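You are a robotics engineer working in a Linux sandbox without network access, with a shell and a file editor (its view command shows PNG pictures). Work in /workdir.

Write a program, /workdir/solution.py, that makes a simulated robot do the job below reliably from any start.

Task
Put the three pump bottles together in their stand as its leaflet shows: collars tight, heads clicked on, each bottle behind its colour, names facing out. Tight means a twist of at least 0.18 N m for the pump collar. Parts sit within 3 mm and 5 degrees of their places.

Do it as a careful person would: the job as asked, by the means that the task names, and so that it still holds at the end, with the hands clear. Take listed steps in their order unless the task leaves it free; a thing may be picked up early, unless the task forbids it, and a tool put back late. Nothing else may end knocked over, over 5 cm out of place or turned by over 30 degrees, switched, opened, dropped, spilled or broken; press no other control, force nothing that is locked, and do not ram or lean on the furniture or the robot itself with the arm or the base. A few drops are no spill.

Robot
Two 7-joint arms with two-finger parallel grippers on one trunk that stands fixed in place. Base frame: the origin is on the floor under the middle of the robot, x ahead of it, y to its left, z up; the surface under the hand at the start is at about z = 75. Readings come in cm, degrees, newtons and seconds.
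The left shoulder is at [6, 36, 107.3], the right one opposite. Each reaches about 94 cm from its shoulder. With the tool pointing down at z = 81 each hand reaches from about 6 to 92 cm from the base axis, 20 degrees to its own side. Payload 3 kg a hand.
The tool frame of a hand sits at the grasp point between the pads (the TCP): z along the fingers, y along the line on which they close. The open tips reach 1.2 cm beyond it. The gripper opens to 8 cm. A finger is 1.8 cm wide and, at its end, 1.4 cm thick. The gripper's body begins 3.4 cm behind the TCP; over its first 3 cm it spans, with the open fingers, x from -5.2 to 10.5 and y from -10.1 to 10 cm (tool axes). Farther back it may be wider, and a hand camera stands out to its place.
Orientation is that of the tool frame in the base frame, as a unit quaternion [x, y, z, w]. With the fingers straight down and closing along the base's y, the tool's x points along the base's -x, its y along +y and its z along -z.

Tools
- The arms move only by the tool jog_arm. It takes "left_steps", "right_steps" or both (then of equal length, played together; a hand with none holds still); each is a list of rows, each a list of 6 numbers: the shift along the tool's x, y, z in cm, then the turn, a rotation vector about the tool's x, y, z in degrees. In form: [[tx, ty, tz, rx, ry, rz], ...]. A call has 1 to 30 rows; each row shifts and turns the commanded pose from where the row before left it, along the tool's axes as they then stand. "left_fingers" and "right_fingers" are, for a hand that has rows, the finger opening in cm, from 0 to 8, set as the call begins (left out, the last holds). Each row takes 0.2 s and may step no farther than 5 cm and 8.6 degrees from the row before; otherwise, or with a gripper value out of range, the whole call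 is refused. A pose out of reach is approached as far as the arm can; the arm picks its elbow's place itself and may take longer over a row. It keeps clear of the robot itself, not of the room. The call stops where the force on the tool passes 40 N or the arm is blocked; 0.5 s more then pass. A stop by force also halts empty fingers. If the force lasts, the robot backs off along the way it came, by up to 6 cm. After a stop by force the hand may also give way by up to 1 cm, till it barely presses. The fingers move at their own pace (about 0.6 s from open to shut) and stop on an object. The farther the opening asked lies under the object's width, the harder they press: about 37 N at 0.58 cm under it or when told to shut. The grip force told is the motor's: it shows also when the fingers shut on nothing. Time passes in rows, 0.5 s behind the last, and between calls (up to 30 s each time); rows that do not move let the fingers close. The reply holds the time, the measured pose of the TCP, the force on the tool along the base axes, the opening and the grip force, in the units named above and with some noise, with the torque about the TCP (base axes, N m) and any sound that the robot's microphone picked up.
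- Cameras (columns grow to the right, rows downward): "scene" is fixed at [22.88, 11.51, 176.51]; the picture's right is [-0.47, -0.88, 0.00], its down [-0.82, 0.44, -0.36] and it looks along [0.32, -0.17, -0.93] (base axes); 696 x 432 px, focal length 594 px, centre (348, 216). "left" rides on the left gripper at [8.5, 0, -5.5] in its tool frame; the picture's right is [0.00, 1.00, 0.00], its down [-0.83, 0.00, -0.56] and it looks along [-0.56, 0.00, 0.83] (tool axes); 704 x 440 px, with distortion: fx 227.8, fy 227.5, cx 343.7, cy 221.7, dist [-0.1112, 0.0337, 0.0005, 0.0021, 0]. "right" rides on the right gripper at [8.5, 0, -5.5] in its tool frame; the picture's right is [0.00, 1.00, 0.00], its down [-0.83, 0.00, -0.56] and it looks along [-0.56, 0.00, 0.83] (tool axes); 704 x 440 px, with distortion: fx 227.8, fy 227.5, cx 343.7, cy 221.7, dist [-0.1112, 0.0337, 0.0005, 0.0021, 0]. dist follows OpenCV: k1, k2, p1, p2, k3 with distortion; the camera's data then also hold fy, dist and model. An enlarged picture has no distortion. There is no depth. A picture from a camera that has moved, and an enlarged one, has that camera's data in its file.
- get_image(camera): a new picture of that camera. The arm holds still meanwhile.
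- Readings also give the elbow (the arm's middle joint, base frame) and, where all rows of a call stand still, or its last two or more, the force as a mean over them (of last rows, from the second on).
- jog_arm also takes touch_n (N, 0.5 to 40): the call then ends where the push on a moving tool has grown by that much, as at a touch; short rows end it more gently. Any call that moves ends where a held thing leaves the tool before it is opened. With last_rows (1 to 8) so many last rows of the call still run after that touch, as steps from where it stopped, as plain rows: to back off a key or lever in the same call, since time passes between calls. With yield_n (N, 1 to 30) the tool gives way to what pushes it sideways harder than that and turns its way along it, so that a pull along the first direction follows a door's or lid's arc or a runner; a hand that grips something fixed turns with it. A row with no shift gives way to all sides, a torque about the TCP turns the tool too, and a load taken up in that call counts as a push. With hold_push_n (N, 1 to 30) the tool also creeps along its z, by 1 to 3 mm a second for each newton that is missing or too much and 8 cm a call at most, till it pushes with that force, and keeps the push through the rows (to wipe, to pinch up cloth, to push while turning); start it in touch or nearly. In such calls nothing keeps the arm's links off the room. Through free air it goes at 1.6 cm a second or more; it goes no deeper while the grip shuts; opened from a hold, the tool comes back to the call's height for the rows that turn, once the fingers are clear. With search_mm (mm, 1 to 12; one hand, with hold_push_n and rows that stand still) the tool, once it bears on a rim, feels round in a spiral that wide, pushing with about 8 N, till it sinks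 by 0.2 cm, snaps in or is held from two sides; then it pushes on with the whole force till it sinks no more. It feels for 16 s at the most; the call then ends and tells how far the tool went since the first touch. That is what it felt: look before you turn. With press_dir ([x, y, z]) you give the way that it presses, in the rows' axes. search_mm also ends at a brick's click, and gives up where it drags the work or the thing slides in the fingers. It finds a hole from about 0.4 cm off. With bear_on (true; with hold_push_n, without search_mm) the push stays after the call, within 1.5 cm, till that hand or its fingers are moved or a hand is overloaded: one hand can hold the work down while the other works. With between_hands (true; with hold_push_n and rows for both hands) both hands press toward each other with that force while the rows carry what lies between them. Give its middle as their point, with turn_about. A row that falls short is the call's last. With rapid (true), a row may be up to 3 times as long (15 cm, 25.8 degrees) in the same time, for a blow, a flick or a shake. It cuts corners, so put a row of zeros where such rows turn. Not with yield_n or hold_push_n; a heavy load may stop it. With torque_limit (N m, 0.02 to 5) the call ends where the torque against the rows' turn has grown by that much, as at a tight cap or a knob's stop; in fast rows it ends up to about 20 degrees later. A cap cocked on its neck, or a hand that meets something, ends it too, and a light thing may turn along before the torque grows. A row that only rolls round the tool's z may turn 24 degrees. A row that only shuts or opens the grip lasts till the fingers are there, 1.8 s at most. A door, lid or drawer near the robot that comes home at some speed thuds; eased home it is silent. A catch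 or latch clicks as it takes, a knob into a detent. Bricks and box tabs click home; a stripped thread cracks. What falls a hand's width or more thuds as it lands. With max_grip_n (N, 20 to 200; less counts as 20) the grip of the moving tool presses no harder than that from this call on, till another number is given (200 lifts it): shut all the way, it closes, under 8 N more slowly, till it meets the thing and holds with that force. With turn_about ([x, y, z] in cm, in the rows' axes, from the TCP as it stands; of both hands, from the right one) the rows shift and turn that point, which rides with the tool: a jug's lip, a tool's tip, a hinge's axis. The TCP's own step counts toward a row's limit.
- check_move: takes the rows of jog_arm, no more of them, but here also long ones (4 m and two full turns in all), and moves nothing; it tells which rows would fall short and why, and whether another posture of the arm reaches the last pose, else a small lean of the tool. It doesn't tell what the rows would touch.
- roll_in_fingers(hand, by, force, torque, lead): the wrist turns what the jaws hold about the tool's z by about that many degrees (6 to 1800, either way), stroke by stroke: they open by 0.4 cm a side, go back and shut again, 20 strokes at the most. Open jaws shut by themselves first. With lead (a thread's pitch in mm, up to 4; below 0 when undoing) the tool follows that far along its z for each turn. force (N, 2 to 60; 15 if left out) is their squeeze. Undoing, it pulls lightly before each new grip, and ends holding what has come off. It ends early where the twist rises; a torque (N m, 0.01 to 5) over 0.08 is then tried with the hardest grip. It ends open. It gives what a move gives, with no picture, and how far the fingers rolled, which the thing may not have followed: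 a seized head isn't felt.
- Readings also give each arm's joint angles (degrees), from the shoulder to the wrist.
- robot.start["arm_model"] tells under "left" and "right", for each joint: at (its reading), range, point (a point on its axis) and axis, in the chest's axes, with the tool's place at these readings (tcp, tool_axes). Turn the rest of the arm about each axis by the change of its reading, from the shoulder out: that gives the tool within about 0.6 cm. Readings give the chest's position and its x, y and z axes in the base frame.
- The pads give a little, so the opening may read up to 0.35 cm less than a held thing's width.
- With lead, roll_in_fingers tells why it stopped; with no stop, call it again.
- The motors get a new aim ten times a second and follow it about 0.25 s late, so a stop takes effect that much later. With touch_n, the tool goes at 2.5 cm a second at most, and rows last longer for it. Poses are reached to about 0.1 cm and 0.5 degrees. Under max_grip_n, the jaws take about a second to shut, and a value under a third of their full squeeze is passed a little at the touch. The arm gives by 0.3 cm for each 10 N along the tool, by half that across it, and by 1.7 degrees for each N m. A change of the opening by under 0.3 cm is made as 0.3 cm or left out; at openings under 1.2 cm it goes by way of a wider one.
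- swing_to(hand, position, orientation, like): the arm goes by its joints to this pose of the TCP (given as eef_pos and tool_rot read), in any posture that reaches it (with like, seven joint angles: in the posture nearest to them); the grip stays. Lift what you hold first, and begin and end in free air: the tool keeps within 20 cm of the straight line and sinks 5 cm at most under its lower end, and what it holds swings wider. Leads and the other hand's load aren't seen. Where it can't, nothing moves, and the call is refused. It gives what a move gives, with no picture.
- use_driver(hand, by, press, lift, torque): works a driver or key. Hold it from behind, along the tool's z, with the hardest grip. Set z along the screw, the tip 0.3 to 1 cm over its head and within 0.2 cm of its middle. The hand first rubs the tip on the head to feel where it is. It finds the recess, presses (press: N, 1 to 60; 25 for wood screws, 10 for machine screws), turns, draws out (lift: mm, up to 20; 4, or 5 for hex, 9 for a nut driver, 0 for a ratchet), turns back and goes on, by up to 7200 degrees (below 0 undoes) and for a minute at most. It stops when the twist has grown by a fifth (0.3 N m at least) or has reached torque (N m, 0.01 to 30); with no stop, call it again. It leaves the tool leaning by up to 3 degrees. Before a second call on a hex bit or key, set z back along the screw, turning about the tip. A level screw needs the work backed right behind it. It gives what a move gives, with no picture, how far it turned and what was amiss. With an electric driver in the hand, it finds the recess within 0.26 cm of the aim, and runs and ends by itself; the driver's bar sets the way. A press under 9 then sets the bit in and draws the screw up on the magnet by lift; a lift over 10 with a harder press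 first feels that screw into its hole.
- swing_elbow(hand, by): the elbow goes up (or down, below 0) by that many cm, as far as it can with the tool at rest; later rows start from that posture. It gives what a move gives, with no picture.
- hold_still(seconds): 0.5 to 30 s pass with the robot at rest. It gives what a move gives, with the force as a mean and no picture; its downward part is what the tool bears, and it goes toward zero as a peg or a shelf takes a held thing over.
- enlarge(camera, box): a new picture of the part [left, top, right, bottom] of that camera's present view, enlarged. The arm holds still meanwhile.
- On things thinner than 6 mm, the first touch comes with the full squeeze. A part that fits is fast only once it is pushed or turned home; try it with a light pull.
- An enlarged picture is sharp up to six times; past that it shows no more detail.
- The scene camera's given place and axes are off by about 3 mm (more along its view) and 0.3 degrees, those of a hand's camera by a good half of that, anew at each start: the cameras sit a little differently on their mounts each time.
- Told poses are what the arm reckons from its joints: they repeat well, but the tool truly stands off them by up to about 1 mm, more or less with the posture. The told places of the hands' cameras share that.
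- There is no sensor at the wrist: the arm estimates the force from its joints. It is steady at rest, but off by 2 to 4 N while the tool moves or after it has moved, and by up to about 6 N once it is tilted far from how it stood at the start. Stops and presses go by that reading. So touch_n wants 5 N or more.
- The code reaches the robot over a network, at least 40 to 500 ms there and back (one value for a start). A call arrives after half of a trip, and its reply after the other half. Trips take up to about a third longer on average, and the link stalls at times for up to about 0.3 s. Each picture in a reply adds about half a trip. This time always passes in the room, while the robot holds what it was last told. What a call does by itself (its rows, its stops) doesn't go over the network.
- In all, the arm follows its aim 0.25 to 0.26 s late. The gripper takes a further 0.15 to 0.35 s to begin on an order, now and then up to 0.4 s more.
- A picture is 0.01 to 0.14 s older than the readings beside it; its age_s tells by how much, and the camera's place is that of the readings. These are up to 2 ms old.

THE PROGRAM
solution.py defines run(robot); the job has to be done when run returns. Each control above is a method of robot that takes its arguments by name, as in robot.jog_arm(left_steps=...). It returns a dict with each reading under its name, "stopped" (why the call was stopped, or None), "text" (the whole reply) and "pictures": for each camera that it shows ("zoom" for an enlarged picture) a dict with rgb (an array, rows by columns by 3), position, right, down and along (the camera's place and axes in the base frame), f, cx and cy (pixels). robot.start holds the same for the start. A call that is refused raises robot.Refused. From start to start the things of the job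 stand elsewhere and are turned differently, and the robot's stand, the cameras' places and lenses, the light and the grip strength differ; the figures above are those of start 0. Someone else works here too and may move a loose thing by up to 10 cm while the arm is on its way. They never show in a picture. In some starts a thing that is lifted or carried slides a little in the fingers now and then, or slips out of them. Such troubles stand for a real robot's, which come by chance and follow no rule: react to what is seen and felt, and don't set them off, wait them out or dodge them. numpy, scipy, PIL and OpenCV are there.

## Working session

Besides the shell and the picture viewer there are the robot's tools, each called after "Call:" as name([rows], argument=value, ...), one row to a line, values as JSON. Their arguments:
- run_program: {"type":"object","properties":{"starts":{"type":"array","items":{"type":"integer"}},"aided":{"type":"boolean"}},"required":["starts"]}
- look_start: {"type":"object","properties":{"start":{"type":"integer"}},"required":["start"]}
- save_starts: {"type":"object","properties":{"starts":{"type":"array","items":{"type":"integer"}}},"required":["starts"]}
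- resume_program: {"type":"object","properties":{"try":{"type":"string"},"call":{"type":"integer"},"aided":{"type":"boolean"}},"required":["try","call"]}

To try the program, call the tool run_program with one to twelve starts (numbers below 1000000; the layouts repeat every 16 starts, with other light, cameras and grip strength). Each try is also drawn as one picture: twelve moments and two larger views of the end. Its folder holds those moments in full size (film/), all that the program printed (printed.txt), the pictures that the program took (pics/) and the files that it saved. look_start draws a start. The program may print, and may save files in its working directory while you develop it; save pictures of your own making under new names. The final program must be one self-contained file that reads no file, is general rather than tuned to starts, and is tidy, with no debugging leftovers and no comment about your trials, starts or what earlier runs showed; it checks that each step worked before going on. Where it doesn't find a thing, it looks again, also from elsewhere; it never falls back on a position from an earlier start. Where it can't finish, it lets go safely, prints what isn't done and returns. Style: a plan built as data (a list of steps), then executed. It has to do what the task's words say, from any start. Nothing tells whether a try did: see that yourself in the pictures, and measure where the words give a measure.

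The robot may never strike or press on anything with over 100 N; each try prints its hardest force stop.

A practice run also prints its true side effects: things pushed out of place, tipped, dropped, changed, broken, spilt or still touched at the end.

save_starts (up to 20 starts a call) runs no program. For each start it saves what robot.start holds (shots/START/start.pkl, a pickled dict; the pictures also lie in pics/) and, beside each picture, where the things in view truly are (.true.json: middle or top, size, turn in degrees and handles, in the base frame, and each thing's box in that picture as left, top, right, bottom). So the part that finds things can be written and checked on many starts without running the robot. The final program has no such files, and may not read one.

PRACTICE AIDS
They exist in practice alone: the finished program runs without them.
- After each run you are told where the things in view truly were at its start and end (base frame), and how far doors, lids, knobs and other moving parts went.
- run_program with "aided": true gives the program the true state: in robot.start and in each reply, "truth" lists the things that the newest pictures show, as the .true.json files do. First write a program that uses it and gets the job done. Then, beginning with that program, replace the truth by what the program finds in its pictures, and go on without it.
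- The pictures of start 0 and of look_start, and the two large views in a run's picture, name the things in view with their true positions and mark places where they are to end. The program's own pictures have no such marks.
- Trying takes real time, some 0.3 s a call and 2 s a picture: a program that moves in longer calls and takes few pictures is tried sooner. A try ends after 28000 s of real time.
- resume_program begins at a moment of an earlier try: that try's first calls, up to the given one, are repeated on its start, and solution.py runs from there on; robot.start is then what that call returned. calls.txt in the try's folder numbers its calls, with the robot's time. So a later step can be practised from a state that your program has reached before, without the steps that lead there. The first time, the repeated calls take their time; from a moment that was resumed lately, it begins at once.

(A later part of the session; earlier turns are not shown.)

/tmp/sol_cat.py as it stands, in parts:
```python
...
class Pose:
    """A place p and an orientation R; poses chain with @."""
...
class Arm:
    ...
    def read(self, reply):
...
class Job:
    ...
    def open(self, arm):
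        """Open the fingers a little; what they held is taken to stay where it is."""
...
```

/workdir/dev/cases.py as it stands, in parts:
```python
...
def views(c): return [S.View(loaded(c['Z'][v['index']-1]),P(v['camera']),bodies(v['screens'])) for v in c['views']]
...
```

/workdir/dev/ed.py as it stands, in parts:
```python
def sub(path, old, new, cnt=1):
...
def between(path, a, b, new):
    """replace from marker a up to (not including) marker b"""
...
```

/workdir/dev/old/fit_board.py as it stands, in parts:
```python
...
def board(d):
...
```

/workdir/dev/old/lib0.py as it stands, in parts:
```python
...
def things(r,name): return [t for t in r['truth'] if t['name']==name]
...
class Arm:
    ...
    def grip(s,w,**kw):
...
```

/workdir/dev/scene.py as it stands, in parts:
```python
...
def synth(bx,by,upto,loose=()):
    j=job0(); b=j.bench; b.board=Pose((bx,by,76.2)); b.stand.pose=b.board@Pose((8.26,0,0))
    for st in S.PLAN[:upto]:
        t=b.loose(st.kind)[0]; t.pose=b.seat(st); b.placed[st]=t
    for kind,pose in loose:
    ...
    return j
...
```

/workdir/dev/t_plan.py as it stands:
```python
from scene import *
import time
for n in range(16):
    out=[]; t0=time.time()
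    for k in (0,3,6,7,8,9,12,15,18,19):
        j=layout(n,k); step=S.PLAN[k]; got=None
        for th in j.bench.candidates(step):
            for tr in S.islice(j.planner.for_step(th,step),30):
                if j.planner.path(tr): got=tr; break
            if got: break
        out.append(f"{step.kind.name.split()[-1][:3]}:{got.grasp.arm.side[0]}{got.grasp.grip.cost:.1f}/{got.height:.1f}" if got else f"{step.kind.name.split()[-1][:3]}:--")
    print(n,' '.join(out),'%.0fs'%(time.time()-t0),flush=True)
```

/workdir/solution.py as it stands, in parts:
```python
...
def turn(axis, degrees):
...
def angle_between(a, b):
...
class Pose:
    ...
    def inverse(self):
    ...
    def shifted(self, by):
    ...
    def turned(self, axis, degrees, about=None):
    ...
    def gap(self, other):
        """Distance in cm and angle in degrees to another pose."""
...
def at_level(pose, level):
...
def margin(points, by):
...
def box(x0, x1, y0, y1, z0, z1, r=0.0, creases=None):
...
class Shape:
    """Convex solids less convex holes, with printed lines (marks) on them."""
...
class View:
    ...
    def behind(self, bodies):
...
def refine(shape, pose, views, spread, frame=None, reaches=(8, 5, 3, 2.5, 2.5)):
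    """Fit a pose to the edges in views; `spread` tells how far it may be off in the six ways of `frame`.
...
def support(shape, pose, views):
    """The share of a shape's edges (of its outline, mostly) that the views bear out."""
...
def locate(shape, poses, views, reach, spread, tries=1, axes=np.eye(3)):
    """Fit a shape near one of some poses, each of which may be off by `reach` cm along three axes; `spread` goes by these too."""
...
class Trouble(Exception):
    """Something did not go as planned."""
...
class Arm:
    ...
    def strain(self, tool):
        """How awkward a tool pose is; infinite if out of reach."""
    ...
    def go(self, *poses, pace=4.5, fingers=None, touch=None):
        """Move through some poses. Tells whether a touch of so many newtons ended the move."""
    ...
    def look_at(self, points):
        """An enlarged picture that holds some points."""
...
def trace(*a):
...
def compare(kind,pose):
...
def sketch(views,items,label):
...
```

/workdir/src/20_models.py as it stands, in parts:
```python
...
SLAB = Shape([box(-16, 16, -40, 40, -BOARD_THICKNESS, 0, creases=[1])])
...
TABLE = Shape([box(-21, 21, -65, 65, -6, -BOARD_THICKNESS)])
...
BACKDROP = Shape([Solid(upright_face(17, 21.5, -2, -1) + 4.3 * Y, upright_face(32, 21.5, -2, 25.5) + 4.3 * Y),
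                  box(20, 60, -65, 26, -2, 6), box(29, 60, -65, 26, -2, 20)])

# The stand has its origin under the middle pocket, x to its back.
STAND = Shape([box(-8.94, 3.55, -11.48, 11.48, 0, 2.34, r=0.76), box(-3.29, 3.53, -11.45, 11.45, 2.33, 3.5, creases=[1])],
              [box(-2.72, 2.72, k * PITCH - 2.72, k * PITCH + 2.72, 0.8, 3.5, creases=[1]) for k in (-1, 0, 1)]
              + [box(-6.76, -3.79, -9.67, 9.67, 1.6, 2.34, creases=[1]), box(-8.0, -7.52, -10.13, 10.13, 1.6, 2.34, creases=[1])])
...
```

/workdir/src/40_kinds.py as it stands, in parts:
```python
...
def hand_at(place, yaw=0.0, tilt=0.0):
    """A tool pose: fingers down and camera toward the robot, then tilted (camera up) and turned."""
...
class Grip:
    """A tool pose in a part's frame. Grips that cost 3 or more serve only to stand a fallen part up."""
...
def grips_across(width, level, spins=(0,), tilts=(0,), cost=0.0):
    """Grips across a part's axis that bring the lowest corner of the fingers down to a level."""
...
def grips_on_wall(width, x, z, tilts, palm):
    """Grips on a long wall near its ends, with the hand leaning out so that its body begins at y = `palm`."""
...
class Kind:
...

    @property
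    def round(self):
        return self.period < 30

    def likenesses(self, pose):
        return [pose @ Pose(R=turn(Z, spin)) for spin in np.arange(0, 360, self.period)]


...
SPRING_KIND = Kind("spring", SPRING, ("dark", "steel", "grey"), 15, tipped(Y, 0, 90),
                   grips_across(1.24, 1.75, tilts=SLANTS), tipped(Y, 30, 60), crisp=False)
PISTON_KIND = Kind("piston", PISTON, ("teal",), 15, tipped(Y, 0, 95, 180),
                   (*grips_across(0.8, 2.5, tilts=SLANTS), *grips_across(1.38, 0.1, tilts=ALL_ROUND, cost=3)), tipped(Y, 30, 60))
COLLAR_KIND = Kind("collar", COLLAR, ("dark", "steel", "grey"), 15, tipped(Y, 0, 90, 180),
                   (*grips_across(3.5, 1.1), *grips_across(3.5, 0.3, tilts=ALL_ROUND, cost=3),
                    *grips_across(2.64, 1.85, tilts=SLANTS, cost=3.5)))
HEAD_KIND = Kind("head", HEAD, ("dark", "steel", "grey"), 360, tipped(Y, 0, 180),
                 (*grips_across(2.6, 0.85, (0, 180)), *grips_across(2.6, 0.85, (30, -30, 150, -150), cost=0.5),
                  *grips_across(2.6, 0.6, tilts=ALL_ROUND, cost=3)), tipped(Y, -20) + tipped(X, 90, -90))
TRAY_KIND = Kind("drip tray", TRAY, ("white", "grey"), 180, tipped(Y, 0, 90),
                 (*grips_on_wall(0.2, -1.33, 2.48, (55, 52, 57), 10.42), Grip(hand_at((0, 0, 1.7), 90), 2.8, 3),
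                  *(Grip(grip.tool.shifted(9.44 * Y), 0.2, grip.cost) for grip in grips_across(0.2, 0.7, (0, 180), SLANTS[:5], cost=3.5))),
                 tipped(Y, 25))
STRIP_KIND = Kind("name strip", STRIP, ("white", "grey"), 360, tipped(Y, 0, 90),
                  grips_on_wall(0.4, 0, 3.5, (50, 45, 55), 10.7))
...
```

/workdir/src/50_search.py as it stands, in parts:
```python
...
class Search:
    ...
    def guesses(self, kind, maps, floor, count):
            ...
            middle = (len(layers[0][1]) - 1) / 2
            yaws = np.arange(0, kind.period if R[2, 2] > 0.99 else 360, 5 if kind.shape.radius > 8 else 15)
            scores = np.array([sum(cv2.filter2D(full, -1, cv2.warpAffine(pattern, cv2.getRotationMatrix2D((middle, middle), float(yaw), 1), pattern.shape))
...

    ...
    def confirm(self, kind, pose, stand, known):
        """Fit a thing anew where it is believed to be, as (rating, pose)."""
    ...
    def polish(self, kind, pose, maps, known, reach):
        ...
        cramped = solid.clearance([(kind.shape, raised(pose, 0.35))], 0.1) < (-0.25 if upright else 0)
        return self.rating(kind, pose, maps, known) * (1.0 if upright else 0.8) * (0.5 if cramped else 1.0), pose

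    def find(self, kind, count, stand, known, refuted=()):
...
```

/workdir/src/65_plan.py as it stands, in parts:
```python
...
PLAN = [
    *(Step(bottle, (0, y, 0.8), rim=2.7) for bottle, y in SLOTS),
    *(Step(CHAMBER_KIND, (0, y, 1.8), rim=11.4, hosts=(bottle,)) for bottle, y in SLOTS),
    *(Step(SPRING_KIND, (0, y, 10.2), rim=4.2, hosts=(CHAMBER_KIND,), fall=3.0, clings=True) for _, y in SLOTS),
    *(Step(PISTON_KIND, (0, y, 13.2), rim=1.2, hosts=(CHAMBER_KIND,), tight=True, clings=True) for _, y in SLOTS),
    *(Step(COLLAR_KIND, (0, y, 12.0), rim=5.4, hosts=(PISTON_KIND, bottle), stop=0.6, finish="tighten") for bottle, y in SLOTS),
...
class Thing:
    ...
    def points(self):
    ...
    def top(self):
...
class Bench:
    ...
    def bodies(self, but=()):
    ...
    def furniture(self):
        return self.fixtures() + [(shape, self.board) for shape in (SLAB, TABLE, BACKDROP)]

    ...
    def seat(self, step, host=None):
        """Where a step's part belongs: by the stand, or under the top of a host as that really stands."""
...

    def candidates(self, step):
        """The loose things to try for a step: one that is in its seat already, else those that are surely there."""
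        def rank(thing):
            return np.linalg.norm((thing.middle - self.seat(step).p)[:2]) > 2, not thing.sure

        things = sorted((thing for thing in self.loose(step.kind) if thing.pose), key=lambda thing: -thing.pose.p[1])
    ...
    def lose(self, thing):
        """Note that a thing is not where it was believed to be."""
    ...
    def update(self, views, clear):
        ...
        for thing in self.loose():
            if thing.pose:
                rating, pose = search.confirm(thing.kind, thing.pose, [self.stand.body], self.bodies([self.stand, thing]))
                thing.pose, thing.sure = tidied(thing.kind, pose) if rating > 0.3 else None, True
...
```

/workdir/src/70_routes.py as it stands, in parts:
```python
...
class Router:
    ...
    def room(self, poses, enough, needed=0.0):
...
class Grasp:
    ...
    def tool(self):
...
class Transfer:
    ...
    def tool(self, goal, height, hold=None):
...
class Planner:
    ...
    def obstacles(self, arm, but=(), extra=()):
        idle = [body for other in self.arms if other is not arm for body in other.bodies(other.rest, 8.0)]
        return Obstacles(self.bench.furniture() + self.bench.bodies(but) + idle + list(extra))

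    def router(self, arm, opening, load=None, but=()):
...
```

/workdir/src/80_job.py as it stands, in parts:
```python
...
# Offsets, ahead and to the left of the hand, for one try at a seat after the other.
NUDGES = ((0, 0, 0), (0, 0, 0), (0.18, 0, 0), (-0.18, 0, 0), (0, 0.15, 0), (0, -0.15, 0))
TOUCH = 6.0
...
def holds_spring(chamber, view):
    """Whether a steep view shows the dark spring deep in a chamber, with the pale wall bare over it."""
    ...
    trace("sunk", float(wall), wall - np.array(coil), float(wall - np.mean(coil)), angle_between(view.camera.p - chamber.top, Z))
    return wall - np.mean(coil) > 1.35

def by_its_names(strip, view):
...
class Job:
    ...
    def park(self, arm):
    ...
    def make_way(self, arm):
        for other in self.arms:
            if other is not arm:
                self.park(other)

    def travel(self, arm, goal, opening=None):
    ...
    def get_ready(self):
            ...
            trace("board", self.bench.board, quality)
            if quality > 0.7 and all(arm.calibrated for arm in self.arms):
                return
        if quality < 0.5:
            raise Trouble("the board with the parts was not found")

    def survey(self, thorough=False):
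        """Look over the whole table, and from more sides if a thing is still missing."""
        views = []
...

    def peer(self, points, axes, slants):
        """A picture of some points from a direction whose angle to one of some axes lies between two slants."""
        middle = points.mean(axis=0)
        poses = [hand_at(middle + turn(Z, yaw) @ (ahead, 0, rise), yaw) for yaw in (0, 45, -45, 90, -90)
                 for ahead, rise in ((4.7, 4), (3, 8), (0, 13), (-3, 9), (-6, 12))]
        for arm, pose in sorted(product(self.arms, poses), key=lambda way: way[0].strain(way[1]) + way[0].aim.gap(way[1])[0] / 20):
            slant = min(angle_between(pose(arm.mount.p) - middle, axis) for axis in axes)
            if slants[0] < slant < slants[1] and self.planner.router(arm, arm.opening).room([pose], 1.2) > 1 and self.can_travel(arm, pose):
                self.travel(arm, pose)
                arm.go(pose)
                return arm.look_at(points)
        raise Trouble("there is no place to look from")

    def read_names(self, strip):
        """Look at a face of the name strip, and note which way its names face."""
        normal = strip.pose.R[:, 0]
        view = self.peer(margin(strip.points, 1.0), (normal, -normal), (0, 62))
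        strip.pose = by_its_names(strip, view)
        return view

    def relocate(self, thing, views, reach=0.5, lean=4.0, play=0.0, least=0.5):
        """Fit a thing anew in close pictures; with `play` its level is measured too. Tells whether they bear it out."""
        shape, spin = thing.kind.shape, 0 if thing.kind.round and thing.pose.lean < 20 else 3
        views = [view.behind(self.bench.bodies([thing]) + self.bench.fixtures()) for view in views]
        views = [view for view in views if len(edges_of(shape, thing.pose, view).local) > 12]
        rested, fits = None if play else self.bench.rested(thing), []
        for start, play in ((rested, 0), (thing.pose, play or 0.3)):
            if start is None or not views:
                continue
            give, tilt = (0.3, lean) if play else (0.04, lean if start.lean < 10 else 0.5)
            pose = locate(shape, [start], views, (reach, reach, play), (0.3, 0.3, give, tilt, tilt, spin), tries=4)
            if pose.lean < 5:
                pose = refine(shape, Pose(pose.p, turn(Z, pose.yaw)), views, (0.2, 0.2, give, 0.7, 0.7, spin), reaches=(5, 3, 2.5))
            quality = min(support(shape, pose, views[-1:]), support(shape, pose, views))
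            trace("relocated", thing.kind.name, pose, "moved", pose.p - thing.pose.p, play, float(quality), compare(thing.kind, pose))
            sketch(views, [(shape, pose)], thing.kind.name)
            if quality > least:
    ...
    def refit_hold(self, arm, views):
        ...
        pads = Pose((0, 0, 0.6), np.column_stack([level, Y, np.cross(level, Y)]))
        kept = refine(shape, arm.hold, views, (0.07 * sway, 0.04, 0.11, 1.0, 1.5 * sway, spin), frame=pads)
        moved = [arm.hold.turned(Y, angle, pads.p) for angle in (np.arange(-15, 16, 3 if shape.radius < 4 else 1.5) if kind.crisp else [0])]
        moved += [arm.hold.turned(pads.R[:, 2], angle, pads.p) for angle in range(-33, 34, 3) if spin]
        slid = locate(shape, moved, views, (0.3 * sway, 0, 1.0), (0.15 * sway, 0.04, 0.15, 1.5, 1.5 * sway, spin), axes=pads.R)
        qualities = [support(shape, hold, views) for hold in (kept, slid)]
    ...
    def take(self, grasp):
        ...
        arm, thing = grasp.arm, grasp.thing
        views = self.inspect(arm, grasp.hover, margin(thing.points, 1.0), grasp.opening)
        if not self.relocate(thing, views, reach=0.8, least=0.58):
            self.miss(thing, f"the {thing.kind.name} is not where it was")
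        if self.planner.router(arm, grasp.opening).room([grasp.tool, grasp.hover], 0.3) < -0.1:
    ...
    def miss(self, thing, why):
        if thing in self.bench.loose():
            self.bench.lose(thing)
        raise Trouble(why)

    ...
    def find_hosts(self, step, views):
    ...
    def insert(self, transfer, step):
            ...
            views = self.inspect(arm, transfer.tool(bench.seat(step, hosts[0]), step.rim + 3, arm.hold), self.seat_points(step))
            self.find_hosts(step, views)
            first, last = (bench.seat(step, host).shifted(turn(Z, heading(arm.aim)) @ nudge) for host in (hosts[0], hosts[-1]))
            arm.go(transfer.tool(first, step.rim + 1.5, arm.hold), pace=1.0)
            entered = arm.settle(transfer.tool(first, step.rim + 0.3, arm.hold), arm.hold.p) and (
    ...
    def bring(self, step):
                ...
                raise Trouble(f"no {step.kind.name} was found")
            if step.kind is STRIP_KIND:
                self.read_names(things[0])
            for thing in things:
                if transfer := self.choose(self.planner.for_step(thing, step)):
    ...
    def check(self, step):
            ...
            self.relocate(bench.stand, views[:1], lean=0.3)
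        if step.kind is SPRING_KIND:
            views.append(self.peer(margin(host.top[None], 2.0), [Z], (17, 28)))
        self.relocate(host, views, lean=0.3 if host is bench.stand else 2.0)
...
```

```bash
cd /workdir && rm -rf /tmp/src_025 && cp -r src /tmp/src_025 && cat > /tmp/e.py <<'E'
from ed import *
sub('src/40_kinds.py','grips_on_wall(0.2, -1.33, 2.48','grips_on_wall(0.3, -1.25, 2.48')
sub('src/40_kinds.py','Grip(grip.tool.shifted(9.44 * Y), 0.2, grip.cost) for grip in grips_across(0.2,','Grip(grip.tool.shifted(9.35 * Y), 0.3, grip.cost) for grip in grips_across(0.3,')
sub('src/40_kinds.py','''    def likenesses(self, pose):''','''    @property
    def long(self):
        return self.shape.radius > 8

    def likenesses(self, pose):''')
sub('src/20_models.py','''                  box(20, 60, -65, 26, -2, 6), box(29, 60, -65, 26, -2, 20)])
''','''                  box(20, 60, -65, 26, -2, 6), box(29, 60, -65, 26, -2, 20), box(14, 20, -65, -46, -2, 6)])
WALL = Shape([box(-50, 60, -75, -64, -2, 70)])
''')
sub('src/65_plan.py','(SLAB, TABLE, BACKDROP)]','(SLAB, TABLE, BACKDROP, WALL)]')
sub('src/50_search.py','5 if kind.shape.radius > 8 else 15','5 if kind.long else 15')
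sub('src/50_search.py','''        return self.rating(kind, pose, maps, known) * (1.0 if upright else 0.8) * (0.5 if cramped else 1.0), pose
''','''        on_table = np.all(np.abs(self.board.inverse()(pose(kind.shape.middle))[:2]) < (19.8, 55))
        return on_table * self.rating(kind, pose, maps, known) * (1.0 if upright else 0.8) * (0.5 if cramped else 1.0), pose
''')
sub('src/70_routes.py','''        idle = [body for other in self.arms if other is not arm for body in other.bodies(other.rest, 8.0)]
''','''        other, = (other for other in self.arms if other is not arm)
        idle = other.bodies(other.aim, other.opening, other.load) if other.held else other.bodies(other.rest, 8.0)
''')
sub('src/65_plan.py','''    def candidates(self, step):
        """The loose things to try for a step: one that is in its seat already, else those that are surely there."""
        def rank(thing):
            return np.linalg.norm((thing.middle - self.seat(step).p)[:2]) > 2, not thing.sure
''','''    def at_seat(self, thing, step):
        return thing.kind is step.kind and np.linalg.norm((thing.middle - self.seat(step).p)[:2]) < 2

    def candidates(self, step):
        """The loose things to try for a step: one that is in its seat already, else those that are surely there."""
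        def rank(thing):
            return not self.at_seat(thing, step), not thing.sure
''')
sub('src/65_plan.py','''            if thing.pose:
                rating, pose = search.confirm(thing.kind''','''            if thing.pose and not any(self.at_seat(thing, step) for step in PLAN):
                rating, pose = search.confirm(thing.kind''')
f='src/80_job.py'
sub(f,'(0, 0.15, 0), (0, -0.15, 0))','(0, 0.11, 0), (0, -0.11, 0))')
sub(f,'''            if other is not arm:
                self.park(other)
''','''            if other is not arm and not other.held:
                self.park(other)
''')
sub(f,'''            if quality > 0.7 and all(arm.calibrated for arm in self.arms):
                return
        if quality < 0.5:
            raise Trouble("the board with the parts was not found")
''','''            if quality > 0.7 and all(arm.calibrated for arm in self.arms):
                break
        if quality < 0.5:
            raise Trouble("the board with the parts was not found")
        for arm in self.arms:
            arm.rest.p[1] = max(arm.rest.p[1], self.bench.board(WALL.high)[1] + 16)
''')
between(f,'    def peer(self','    def relocate(self','''    def peer(self, points, axes, slants):
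        """A free hand's picture of some points, from a direction whose angle to one of some axes lies between two slants."""
        middle = points.mean(axis=0)
        poses = [(hand_at(middle + turn(Z, yaw) @ (ahead, aside, rise), yaw), abs(aside) / 4) for yaw in (0, 45, -45, 90, -90)
                 for ahead, rise in ((4.7, 4), (3, 8), (0, 13), (-3, 9), (-6, 12)) for aside in (0, 5, -5)]
        ways = [(extra + arm.strain(pose) + arm.aim.gap(pose)[0] / 20, arm, pose) for arm in self.arms if not arm.held for pose, extra in poses]
        for _, arm, pose in sorted(ways, key=lambda way: way[0]):
            slant = min(angle_between(pose(arm.mount.p) - middle, axis) for axis in axes)
            if slants[0] < slant < slants[1] and self.planner.router(arm, arm.opening).room([pose], 1.2) > 1 and self.can_travel(arm, pose):
                self.travel(arm, pose)
                arm.go(pose)
                return arm.look_at(points)
        return None

    def broadside(self, kind, pose):
        """A picture of a long thing from its side, in a list that is empty if there is none to be had."""
        normal = pose.R[:, 0]
        view = kind.long and self.peer(margin(pose(kind.shape.points), 2.0), (normal, -normal), (0, 62))
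        return [view] if view else []

    def sight(self, arm):
        """A hand sees a long part that it holds only end-on. Let the other measure how it hangs over the stand, along it and in height."""
        shape, held, stand = arm.held.kind.shape, arm.pose @ arm.hold, self.bench.stand
        for view in self.broadside(arm.held.kind, at_level(held, stand.top[2])):
            self.make_way(arm)
            view = view.behind(arm.bodies(arm.pose, arm.opening) + self.bench.bodies([stand]))
            seen = locate(STAND, [stand.pose], [view.behind([(shape, held)])], (0.5, 0.5, 0), (0.3, 0.3, 0.15, 0.5, 0.3, 1))
            shift = seen @ stand.pose.inverse()
            swung = [(shift @ held).turned(seen.R[:, 0], angle) for angle in np.arange(-3, 3.1, 0.75)]
            hung = locate(shape, swung, [view], (0, 0.8, 0.5), (0.01, 0.3, 0.2, 1.5, 0.05, 0.05), tries=3, axes=seen.R)
            trace("sighted", arm.held.kind.name, "stand", seen.p - stand.pose.p, support(STAND, seen, [view.behind([(shape, held)])]), "part", (shift.inverse() @ hung).p - held.p, (shift @ held).gap(hung)[1], support(shape, hung, [view]), compare(arm.held.kind, hung))
            sketch([view.behind([(shape, held)]), view], [(STAND, seen), (shape, hung)], "sighted")
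            if support(shape, hung, [view]) > 0.7:
                arm.hold = (shift @ arm.pose).inverse() @ hung

''')
sub(f,'''        kept = refine(shape, arm.hold, views, (0.07 * sway, 0.04, 0.11, 1.0, 1.5 * sway, spin), frame=pads)
''','''        across, roll = (0.005, 0.1) if kind.long else (0.04, 1.0)
        kept = refine(shape, arm.hold, views, (0.07 * sway, across, 0.11, roll, 1.5 * sway, spin), frame=pads)
''')
sub(f,'''(0.15 * sway, 0.04, 0.15, 1.5, 1.5 * sway, spin), axes=pads.R)''','''(0.15 * sway, 0.04, 0.15, 1.5 * roll, 1.5 * sway, spin), axes=pads.R)''')
sub(f,'''        views = self.inspect(arm, grasp.hover, margin(thing.points, 1.0), grasp.opening)
        if not self.relocate(thing, views, reach=0.8, least=0.58):
''','''        views = self.broadside(thing.kind, thing.pose) + self.inspect(arm, grasp.hover, margin(thing.points, 1.0), grasp.opening)
        if not self.relocate(thing, views, reach=0.8, least=0.72 if thing.kind.long else 0.58):
''')
sub(f,'''            self.find_hosts(step, views)
''','''            self.find_hosts(step, views)
            self.sight(arm)
''')
sub(f,'''            if step.kind is STRIP_KIND:
                self.read_names(things[0])
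''','''            for view in self.broadside(step.kind, things[0].pose) if step.kind is STRIP_KIND else []:
                things[0].pose = by_its_names(things[0], view)
''')
between(f,'''        if step.kind is SPRING_KIND:
            views.append(self.peer''','''            bench.lose(thing)
            self.fast.discard''','''        sides = self.broadside(step.kind, thing.pose)
        if step.kind is SPRING_KIND and (steep := self.peer(margin(host.top[None], 2.0), [Z], (17, 28))):
            views.append(steep)
        self.relocate(host, views + sides, lean=0.3 if host is bench.stand else 2.0)
        thing.pose = bench.seat(step, host) @ transfer.spin
        for view in sides if step.kind is STRIP_KIND else []:
            thing.pose = by_its_names(thing, view)
        if not (holds_spring(host, views[-1]) if step.kind is SPRING_KIND else self.relocate(thing, views + sides, play=np.clip(step.rim, 0.7, 1.5))):
''')
sub(f,'wall - np.mean(coil) > 1.35','wall - np.mean(coil) > 1.4')
E
./py /tmp/e.py && cat > dev/x_tray.py <<'E'
# only bottles, tray and strip; the pumps are imagined as obstacles
_furn=Bench.furniture
def _f2(s):
    if len(s.placed)<3: return _furn(s)
    return _furn(s)+[(st.kind.shape,s.seat(st)) for st in PLAN if st.kind in(COLLAR_KIND,HEAD_KIND,PISTON_KIND)]
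Bench.furniture=_f2
_work=Job.work
Job.work=lambda s,plan:_work(s,PLAN[:3]+PLAN[-2:])
E
./build.sh dev/x_tray.py && grep -n "def run" -A14 solution.py | head -5; ./py dev/t_plan.py 2>&1 | tail -18 | cut -c1-200
```

```text
2112 solution.py
2008:def run(robot):
2009-    job = Job(robot)
2010-    try:
2011-        job.get_ready()
2012-        job.work(PLAN)
0 bot:l0.0/0.0 cha:r0.0/0.0 spr:r0.0/2.6 spr:r0.0/2.6 spr:r0.0/2.6 pis:r0.0/0.0 col:r0.0/0.0 hea:r0.0/0.0 tra:r0.0/0.0 str:l0.0/0.0 2s
1 bot:l0.5/0.0 cha:r0.0/0.0 spr:l0.0/2.6 spr:r0.5/2.6 spr:r0.5/2.6 pis:l0.0/0.0 col:r0.0/0.0 hea:r0.0/0.0 tra:r0.0/0.0 str:l0.0/0.0 2s
2 bot:l0.0/0.0 cha:r0.0/0.0 spr:l0.5/2.6 spr:l0.5/2.6 spr:l0.5/2.6 pis:l0.5/0.0 col:r0.0/0.0 hea:l0.0/0.0 tra:r0.0/0.0 str:l0.0/0.0 2s
3 bot:l0.0/0.0 cha:r0.0/0.0 spr:l0.0/2.6 spr:l0.0/2.6 spr:l0.0/2.6 pis:l0.0/0.0 col:r0.0/0.0 hea:l0.0/0.0 tra:r0.0/0.0 str:l0.0/0.0 2s
4 bot:l0.5/0.0 cha:r0.0/0.0 spr:l0.5/2.6 spr:r0.5/2.6 spr:r0.0/2.6 pis:l0.5/0.0 col:r0.0/0.0 hea:r0.0/0.0 tra:r0.0/0.0 str:l0.0/0.0 2s
5 bot:l0.0/0.0 cha:l0.0/0.0 spr:l0.5/2.6 spr:l0.5/2.6 spr:l0.5/2.6 pis:l0.0/0.0 col:l0.0/0.0 hea:l0.0/0.0 tra:l0.0/0.0 str:l0.0/0.0 4s
6 bot:l0.0/0.0 cha:l1.0/0.0 spr:l0.0/2.6 spr:l0.0/2.6 spr:l0.5/2.6 pis:l0.0/0.0 col:-- hea:l0.0/0.0 tra:-- str:l0.0/0.0 5s
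7 bot:l0.0/0.0 cha:l0.0/0.0 spr:l0.0/2.6 spr:l0.0/2.6 spr:l0.0/2.6 pis:l0.5/0.0 col:l0.0/0.0 hea:l0.0/0.0 tra:l0.0/0.0 str:l0.0/0.0 4s
8 bot:l0.0/0.0 cha:r0.0/0.0 spr:l0.0/2.6 spr:l0.0/2.6 spr:l0.5/2.6 pis:l0.0/0.0 col:r0.0/0.0 hea:r0.0/0.0 tra:r0.0/0.0 str:l0.0/0.0 3s
9 bot:r0.0/0.0 cha:r0.0/0.0 spr:l0.0/2.6 spr:l0.0/2.6 spr:r0.0/2.6 pis:l0.0/0.0 col:r0.0/0.0 hea:r0.0/0.0 tra:r0.0/0.0 str:l0.0/0.0 3s
10 bot:l0.0/0.0 cha:r0.0/0.0 spr:r0.0/2.6 spr:r0.0/2.6 spr:r0.0/2.6 pis:r0.0/0.0 col:l0.0/0.0 hea:l0.0/0.0 tra:r0.0/0.0 str:l0.0/0.0 4s
11 bot:l0.0/0.0 cha:l0.0/0.0 spr:l0.5/2.6 spr:l0.5/2.6 spr:l0.5/2.6 pis:l0.0/0.0 col:l0.0/0.0 hea:l0.0/0.0 tra:l0.0/0.0 str:l0.0/0.0 5s
12 bot:l0.0/0.0 cha:r0.0/0.0 spr:r0.0/2.6 spr:r0.0/2.6 spr:-- pis:l0.5/0.0 col:r0.0/0.0 hea:l0.0/0.0 tra:r0.0/0.0 str:l0.0/0.0 5s
13 bot:l0.0/0.0 cha:r0.0/0.0 spr:r0.0/2.6 spr:r0.0/2.6 spr:r0.0/2.6 pis:l0.0/0.0 col:r0.0/0.0 hea:l0.0/0.0 tra:l0.0/0.0 str:l0.0/0.0 3s
14 bot:l0.0/0.0 cha:l0.5/0.0 spr:l0.0/2.6 spr:l0.0/2.6 spr:l0.0/2.6 pis:l0.0/0.0 col:l0.0/0.0 hea:l0.0/0.0 tra:l0.0/0.0 str:l0.0/0.0 4s
15 bot:l0.0/0.0 cha:r0.0/0.0 spr:l0.0/2.6 spr:l0.0/2.6 spr:r0.0/2.6 pis:l0.5/0.0 col:r0.0/0.0 hea:l0.0/0.0 tra:-- str:l0.0/0.0 3s
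```

```bash
cd /workdir && python3 - <<'E'
s=open('dev/scene.py').read()
s=s.replace("b.stand.pose=b.board@Pose((8.26,0,0))\n","b.stand.pose=b.board@Pose((8.26,0,0))\n    for a in j.arms: a.rest.p[1]=max(a.rest.p[1],by-48)\n")
open('dev/scene.py','w').write(s)
E
./py dev/t_plan.py 2>&1 | tail -16 | cut -c1-200 | grep -E "^(5|6|7|10|11|14|15) "; cat dev/t_plan.py
```

```text
5 bot:l0.0/0.0 cha:r0.0/0.0 spr:l0.5/2.6 spr:l0.5/2.6 spr:l0.5/2.6 pis:l0.0/0.0 col:r0.0/0.0 hea:l0.0/0.0 tra:l0.0/0.0 str:l0.0/0.0 2s
6 bot:l0.0/0.0 cha:r0.5/0.0 spr:l0.0/2.6 spr:l0.0/2.6 spr:l0.5/2.6 pis:l0.0/0.0 col:-- hea:l0.0/0.0 tra:r0.0/0.0 str:l0.0/0.0 3s
7 bot:l0.0/0.0 cha:r0.0/0.0 spr:l0.0/2.6 spr:l0.0/2.6 spr:l0.0/2.6 pis:l0.5/0.0 col:r0.0/0.0 hea:l0.0/0.0 tra:l0.0/0.0 str:l0.0/0.0 3s
10 bot:l0.0/0.0 cha:r0.0/0.0 spr:r0.0/2.6 spr:r0.0/2.6 spr:r0.0/2.6 pis:r0.0/0.0 col:l0.0/0.0 hea:l0.0/0.0 tra:r0.0/0.0 str:l0.0/0.0 3s
11 bot:l0.0/0.0 cha:r0.0/0.0 spr:l0.5/2.6 spr:l0.5/2.6 spr:r0.0/2.6 pis:l0.0/0.0 col:l0.0/0.0 hea:l0.0/0.0 tra:l0.0/0.0 str:l0.0/0.0 3s
14 bot:l0.0/0.0 cha:r0.0/0.0 spr:l0.0/2.6 spr:l0.0/2.6 spr:l0.0/2.6 pis:l0.0/0.0 col:r0.0/0.0 hea:l0.0/0.0 tra:r0.0/0.0 str:l0.0/0.0 3s
15 bot:l0.0/0.0 cha:r0.0/0.0 spr:l0.0/2.6 spr:l0.0/2.6 spr:r0.0/2.6 pis:l0.5/0.0 col:r0.0/0.0 hea:l0.0/0.0 tra:-- str:l0.0/0.0 3s
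from scene import *
import time
for n in range(16):
    out=[]; t0=time.time()
    for k in (0,3,6,7,8,9,12,15,18,19):
        j=layout(n,k); step=S.PLAN[k]; got=None
        for th in j.bench.candidates(step):
            for tr in S.islice(j.planner.for_step(th,step),30):
                if j.planner.path(tr): got=tr; break
            if got: break
        out.append(f"{step.kind.name.split()[-1][:3]}:{got.grasp.arm.side[0]}{got.grasp.grip.cost:.1f}/{got.height:.1f}" if got else f"{step.kind.name.split()[-1][:3]}:--")
    print(n,' '.join(out),'%.0fs'%(time.time()-t0),flush=True)
```

Call:
run_program(starts=[86,88,92,95], aided=true)

```text
start 86: the program ran to its end; ended at 417 s after 330 calls; force stops 0; side effects: none; picture: runs/026_start86/film.png
truly, at the start (base frame, cm): refill bottle middle [76.0, 18.5, 82.4], turned -90.0 degrees; pump chamber middle [76.0, -16.5, 82.5], turned -90.0 degrees; pump spring middle [61.6, 13.8, 77.7], turned -60.0 degrees; pump piston middle [68.7, 44.2, 75.6], turned -25.0 degrees; refill bottle middle [76.0, 26.9, 82.4], turned -86.0 degrees; pump chamber middle [76.0, -24.0, 82.5], turned -90.0 degrees; pump spring middle [52.4, 0.3, 77.7], turned -175.0 degrees; pump piston middle [48.5, 14.6, 77.1], turned 1.0 degrees; refill bottle middle [76.0, 35.3, 82.4], turned -93.0 degrees; pump chamber middle [76.0, -31.5, 82.5], turned -90.0 degrees; pump spring middle [64.5, 39.9, 77.7], turned -99.0 degrees; pump piston middle [64.7, 27.2, 78.3], turned -143.0 degrees; drip tray middle [56.0, 1.0, 77.0], turned -90.0 degrees; name strip middle [53.5, 26.0, 77.6], turned -90.0 degrees; pump collar middle [67.0, -16.5, 77.6], turned -90.0 degrees; pump head middle [57.1, -16.5, 77.2], turned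 -90.0 degrees
truly, at the end (base frame, cm): refill bottle middle [73.6, 8.5, 83.2], turned -90.0 degrees; pump chamber middle [76.0, -16.5, 82.5], turned -90.0 degrees; pump spring middle [61.6, 13.8, 77.7], turned -60.0 degrees; pump piston middle [68.7, 44.2, 75.6], turned -25.0 degrees; refill bottle middle [73.8, 1.0, 83.2], turned -90.0 degrees; pump chamber middle [76.0, -24.0, 82.5], turned -90.0 degrees; pump spring middle [52.4, 0.3, 77.7], turned -175.0 degrees; pump piston middle [48.5, 14.6, 77.1], turned 1.0 degrees; refill bottle middle [73.7, -6.4, 83.2], turned -90.0 degrees; pump chamber middle [76.0, -31.5, 82.5], turned -90.0 degrees; pump spring middle [64.5, 39.9, 77.7], turned -99.0 degrees; pump piston middle [64.7, 27.2, 78.3], turned -143.0 degrees; drip tray middle [68.5, 1.0, 78.6], turned -90.0 degrees; name strip middle [66.0, 1.0, 79.2], turned -90.0 degrees; pump collar middle [67.0, -16.5, 77.6], turned -90.0 degrees; pump head middle [57.1, -16.5, 77.2], turned -90.0 degrees
Not done: put in the chamber (left), put in the chamber (middle), put in the chamber (right), put in the spring (left), put in the spring (middle), put in the spring (right), put in the piston (left), put in the piston (middle), put in the piston (right), tighten the collar (left), tighten the collar (middle), tighten the collar (right), click on the head (left), click on the head (middle), click on the head (right)

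start 88: the program ran to its end; ended at 469 s after 351 calls; force stops 0; side effects: none; picture: runs/026_start88/film.png
truly, at the start (base frame, cm): refill bottle middle [71.0, 8.5, 82.4], turned -90.0 degrees; pump chamber middle [71.0, -26.5, 82.5], turned -90.0 degrees; pump spring middle [52.2, -12.5, 77.7], turned -170.0 degrees; pump piston middle [75.2, -4.9, 78.3], turned 146.0 degrees; refill bottle middle [71.0, 16.9, 82.4], turned -86.0 degrees; pump chamber middle [71.0, -34.0, 82.5], turned -90.0 degrees; pump spring middle [45.6, -5.3, 77.7], turned 37.0 degrees; pump piston middle [44.9, 16.7, 78.3], turned 88.0 degrees; refill bottle middle [71.0, 25.3, 82.4], turned -93.0 degrees; pump chamber middle [71.0, -41.5, 82.5], turned -90.0 degrees; pump spring middle [63.9, 27.8, 77.7], turned 42.0 degrees; pump piston middle [51.5, 22.4, 78.3], turned 129.0 degrees; drip tray middle [56.3, -13.0, 77.0], turned -86.0 degrees; name strip middle [48.5, 16.0, 77.6], turned -90.0 degrees; pump collar middle [62.0, -26.5, 77.6], turned -90.0 degrees; pump head middle [52.1, -26.5, 77.2], turned -90.0 degrees
truly, at the end (base frame, cm): refill bottle middle [68.8, -1.6, 83.2], turned -90.0 degrees; pump chamber middle [71.0, -26.5, 82.5], turned -90.0 degrees; pump spring middle [52.2, -12.5, 77.7], turned -170.0 degrees; pump piston middle [46.9, 1.0, 78.3], turned 162.0 degrees; refill bottle middle [68.7, -9.1, 83.2], turned -90.0 degrees; pump chamber middle [71.0, -34.0, 82.5], turned -90.0 degrees; pump spring middle [45.6, -5.3, 77.7], turned 37.0 degrees; pump piston middle [44.9, 16.7, 78.3], turned 88.0 degrees; refill bottle middle [68.7, -16.5, 83.2], turned -90.0 degrees; pump chamber middle [71.0, -41.5, 82.5], turned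 -90.0 degrees; pump spring middle [63.9, 27.8, 77.7], turned 42.0 degrees; pump piston middle [51.5, 22.4, 78.3], turned 129.0 degrees; drip tray middle [63.4, -9.0, 78.6], turned -90.0 degrees; name strip middle [61.0, -9.1, 79.2], turned -90.0 degrees; pump collar middle [62.0, -26.5, 77.6], turned -90.0 degrees; pump head middle [52.1, -26.5, 77.2], turned -90.0 degrees
Not done: put in the chamber (left), put in the chamber (middle), put in the chamber (right), put in the spring (left), put in the spring (middle), put in the spring (right), put in the piston (left), put in the piston (middle), put in the piston (right), tighten the collar (left), tighten the collar (middle), tighten the collar (right), click on the head (left), click on the head (middle), click on the head (right)

start 92: the program ran to its end; ended at 451 s after 345 calls; force stops 0; side effects: none; picture: runs/026_start92/film.png
truly, at the start (base frame, cm): refill bottle middle [61.0, 13.5, 82.4], turned -90.0 degrees; pump chamber middle [61.0, -21.5, 82.5], turned -90.0 degrees; pump spring middle [32.9, 11.5, 75.6], turned 78.0 degrees; pump piston middle [41.5, 23.6, 78.3], turned -75.0 degrees; refill bottle middle [61.0, 21.9, 82.4], turned -86.0 degrees; pump chamber middle [61.0, -29.0, 82.5], turned -90.0 degrees; pump spring middle [42.5, 20.0, 77.7], turned -59.0 degrees; pump piston middle [45.9, -0.8, 78.3], turned 132.0 degrees; refill bottle middle [61.0, 30.3, 82.4], turned -93.0 degrees; pump chamber middle [61.0, -36.5, 82.5], turned -90.0 degrees; pump spring middle [65.3, -2.9, 77.7], turned 90.0 degrees; pump piston middle [35.1, 23.9, 78.3], turned -24.0 degrees; drip tray middle [39.3, -7.7, 77.0], turned 77.0 degrees; name strip middle [38.5,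 21.0, 77.6], turned -90.0 degrees; pump collar middle [52.0, -21.5, 77.6], turned -90.0 degrees; pump head middle [45.1, -23.6, 77.2], turned 12.0 degrees
truly, at the end (base frame, cm): refill bottle middle [58.7, 3.5, 83.2], turned -91.0 degrees; pump chamber middle [61.0, -21.5, 82.5], turned -90.0 degrees; pump spring middle [32.9, 11.5, 75.6], turned 78.0 degrees; pump piston middle [41.5, 23.6, 78.3], turned -75.0 degrees; refill bottle middle [58.7, -4.0, 83.2], turned -90.0 degrees; pump chamber middle [61.0, -29.0, 82.5], turned -90.0 degrees; pump spring middle [42.5, 20.0, 77.7], turned -59.0 degrees; pump piston middle [45.9, -0.8, 78.3], turned 132.0 degrees; refill bottle middle [58.6, -11.5, 83.2], turned -91.0 degrees; pump chamber middle [61.0, -36.5, 82.5], turned -90.0 degrees; pump spring middle [44.6, 6.0, 77.7], turned 90.0 degrees; pump piston middle [35.1, 23.9, 78.3], turned -24.0 degrees; drip tray middle [53.5, -4.0, 78.6], turned -90.0 degrees; name strip middle [51.0, -4.0, 79.2], turned -90.0 degrees; pump collar middle [52.0, -21.5, 77.6], turned -90.0 degrees; pump head middle [45.1, -23.6, 77.2], turned 12.0 degrees
Not done: put in the chamber (left), put in the chamber (middle), put in the chamber (right), put in the spring (left), put in the spring (middle), put in the spring (right), put in the piston (left), put in the piston (middle), put in the piston (right), tighten the collar (left), tighten the collar (middle), tighten the collar (right), click on the head (left), click on the head (middle), click on the head (right)

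start 95: the program ran to its end; ended at 741 s after 413 calls; force stops 0; side effects: none; picture: runs/026_start95/film.png
truly, at the start (base frame, cm): refill bottle middle [61.0, 13.5, 82.4], turned -90.0 degrees; pump chamber middle [61.0, -21.5, 82.5], turned -90.0 degrees; pump spring middle [42.3, 10.5, 77.7], turned -41.0 degrees; pump piston middle [34.6, 27.8, 78.3], turned 40.0 degrees; refill bottle middle [61.0, 21.9, 82.4], turned -86.0 degrees; pump chamber middle [61.0, -29.0, 82.5], turned -90.0 degrees; pump spring middle [50.3, 17.0, 77.7], turned -123.0 degrees; pump piston middle [50.1, 26.7, 78.3], turned -47.0 degrees; refill bottle middle [61.0, 30.3, 82.4], turned -93.0 degrees; pump chamber middle [61.0, -36.5, 82.5], turned -90.0 degrees; pump spring middle [47.5, 14.4, 77.7], turned -88.0 degrees; pump piston middle [50.6, 12.8, 78.3], turned -140.0 degrees; drip tray middle [33.4, -6.6, 76.6], turned -87.0 degrees; name strip middle [38.5, 21.0, 77.6], turned -90.0 degrees; pump collar middle [52.0, -21.5, 77.6], turned -90.0 degrees; pump head middle [41.9, -20.2, 77.2], turned 179.0 degrees
truly, at the end (base frame, cm): refill bottle middle [58.6, 3.4, 83.2], turned -90.0 degrees; pump chamber middle [61.0, -21.5, 82.5], turned -90.0 degrees; pump spring middle [42.3, 10.5, 77.7], turned -41.0 degrees; pump piston middle [34.6, 27.8, 78.3], turned 40.0 degrees; refill bottle middle [58.7, -4.0, 83.2], turned -90.0 degrees; pump chamber middle [61.0, -29.0, 82.5], turned -90.0 degrees; pump spring middle [50.3, 17.0, 77.7], turned -123.0 degrees; pump piston middle [50.1, 26.7, 78.3], turned -47.0 degrees; refill bottle middle [58.6, -11.4, 83.2], turned -90.0 degrees; pump chamber middle [61.0, -36.5, 82.5], turned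 -90.0 degrees; pump spring middle [47.5, 14.4, 77.7], turned -88.0 degrees; pump piston middle [50.6, 12.8, 78.3], turned -140.0 degrees; drip tray middle [33.4, -6.6, 76.6], turned -87.0 degrees; name strip middle [38.5, 21.0, 77.6], turned -90.0 degrees; pump collar middle [52.0, -21.5, 77.6], turned -90.0 degrees; pump head middle [41.9, -20.2, 77.2], turned 179.0 degrees
put in the blue bottle: the left arm stopped: stopped in row 3 (left hand): the held thing left the tool; the commanded pose is now the measured one
put in the drip tray: neither hand can take the drip tray
put in the drip tray: neither hand can take the drip tray
put in the drip tray: neither hand can take the drip tray
put in the drip tray: neither hand can take the drip tray
put in the drip tray: neither hand can take the drip tray
put in the drip tray: neither hand can take the drip tray
put in the drip tray: neither hand can take the drip tray
put in the drip tray: neither hand can take the drip tray
Not done: put in the chamber (left), put in the chamber (middle), put in the chamber (right), put in the spring (left), put in the spring (middle), put in the spring (right), put in the piston (left), put in the piston (middle), put in the piston (right), tighten the collar (left), tighten the collar (middle), tighten the collar (right), click on the head (left), click on the head (middle), click on the head (right), put in the drip tray, put in the name strip
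```

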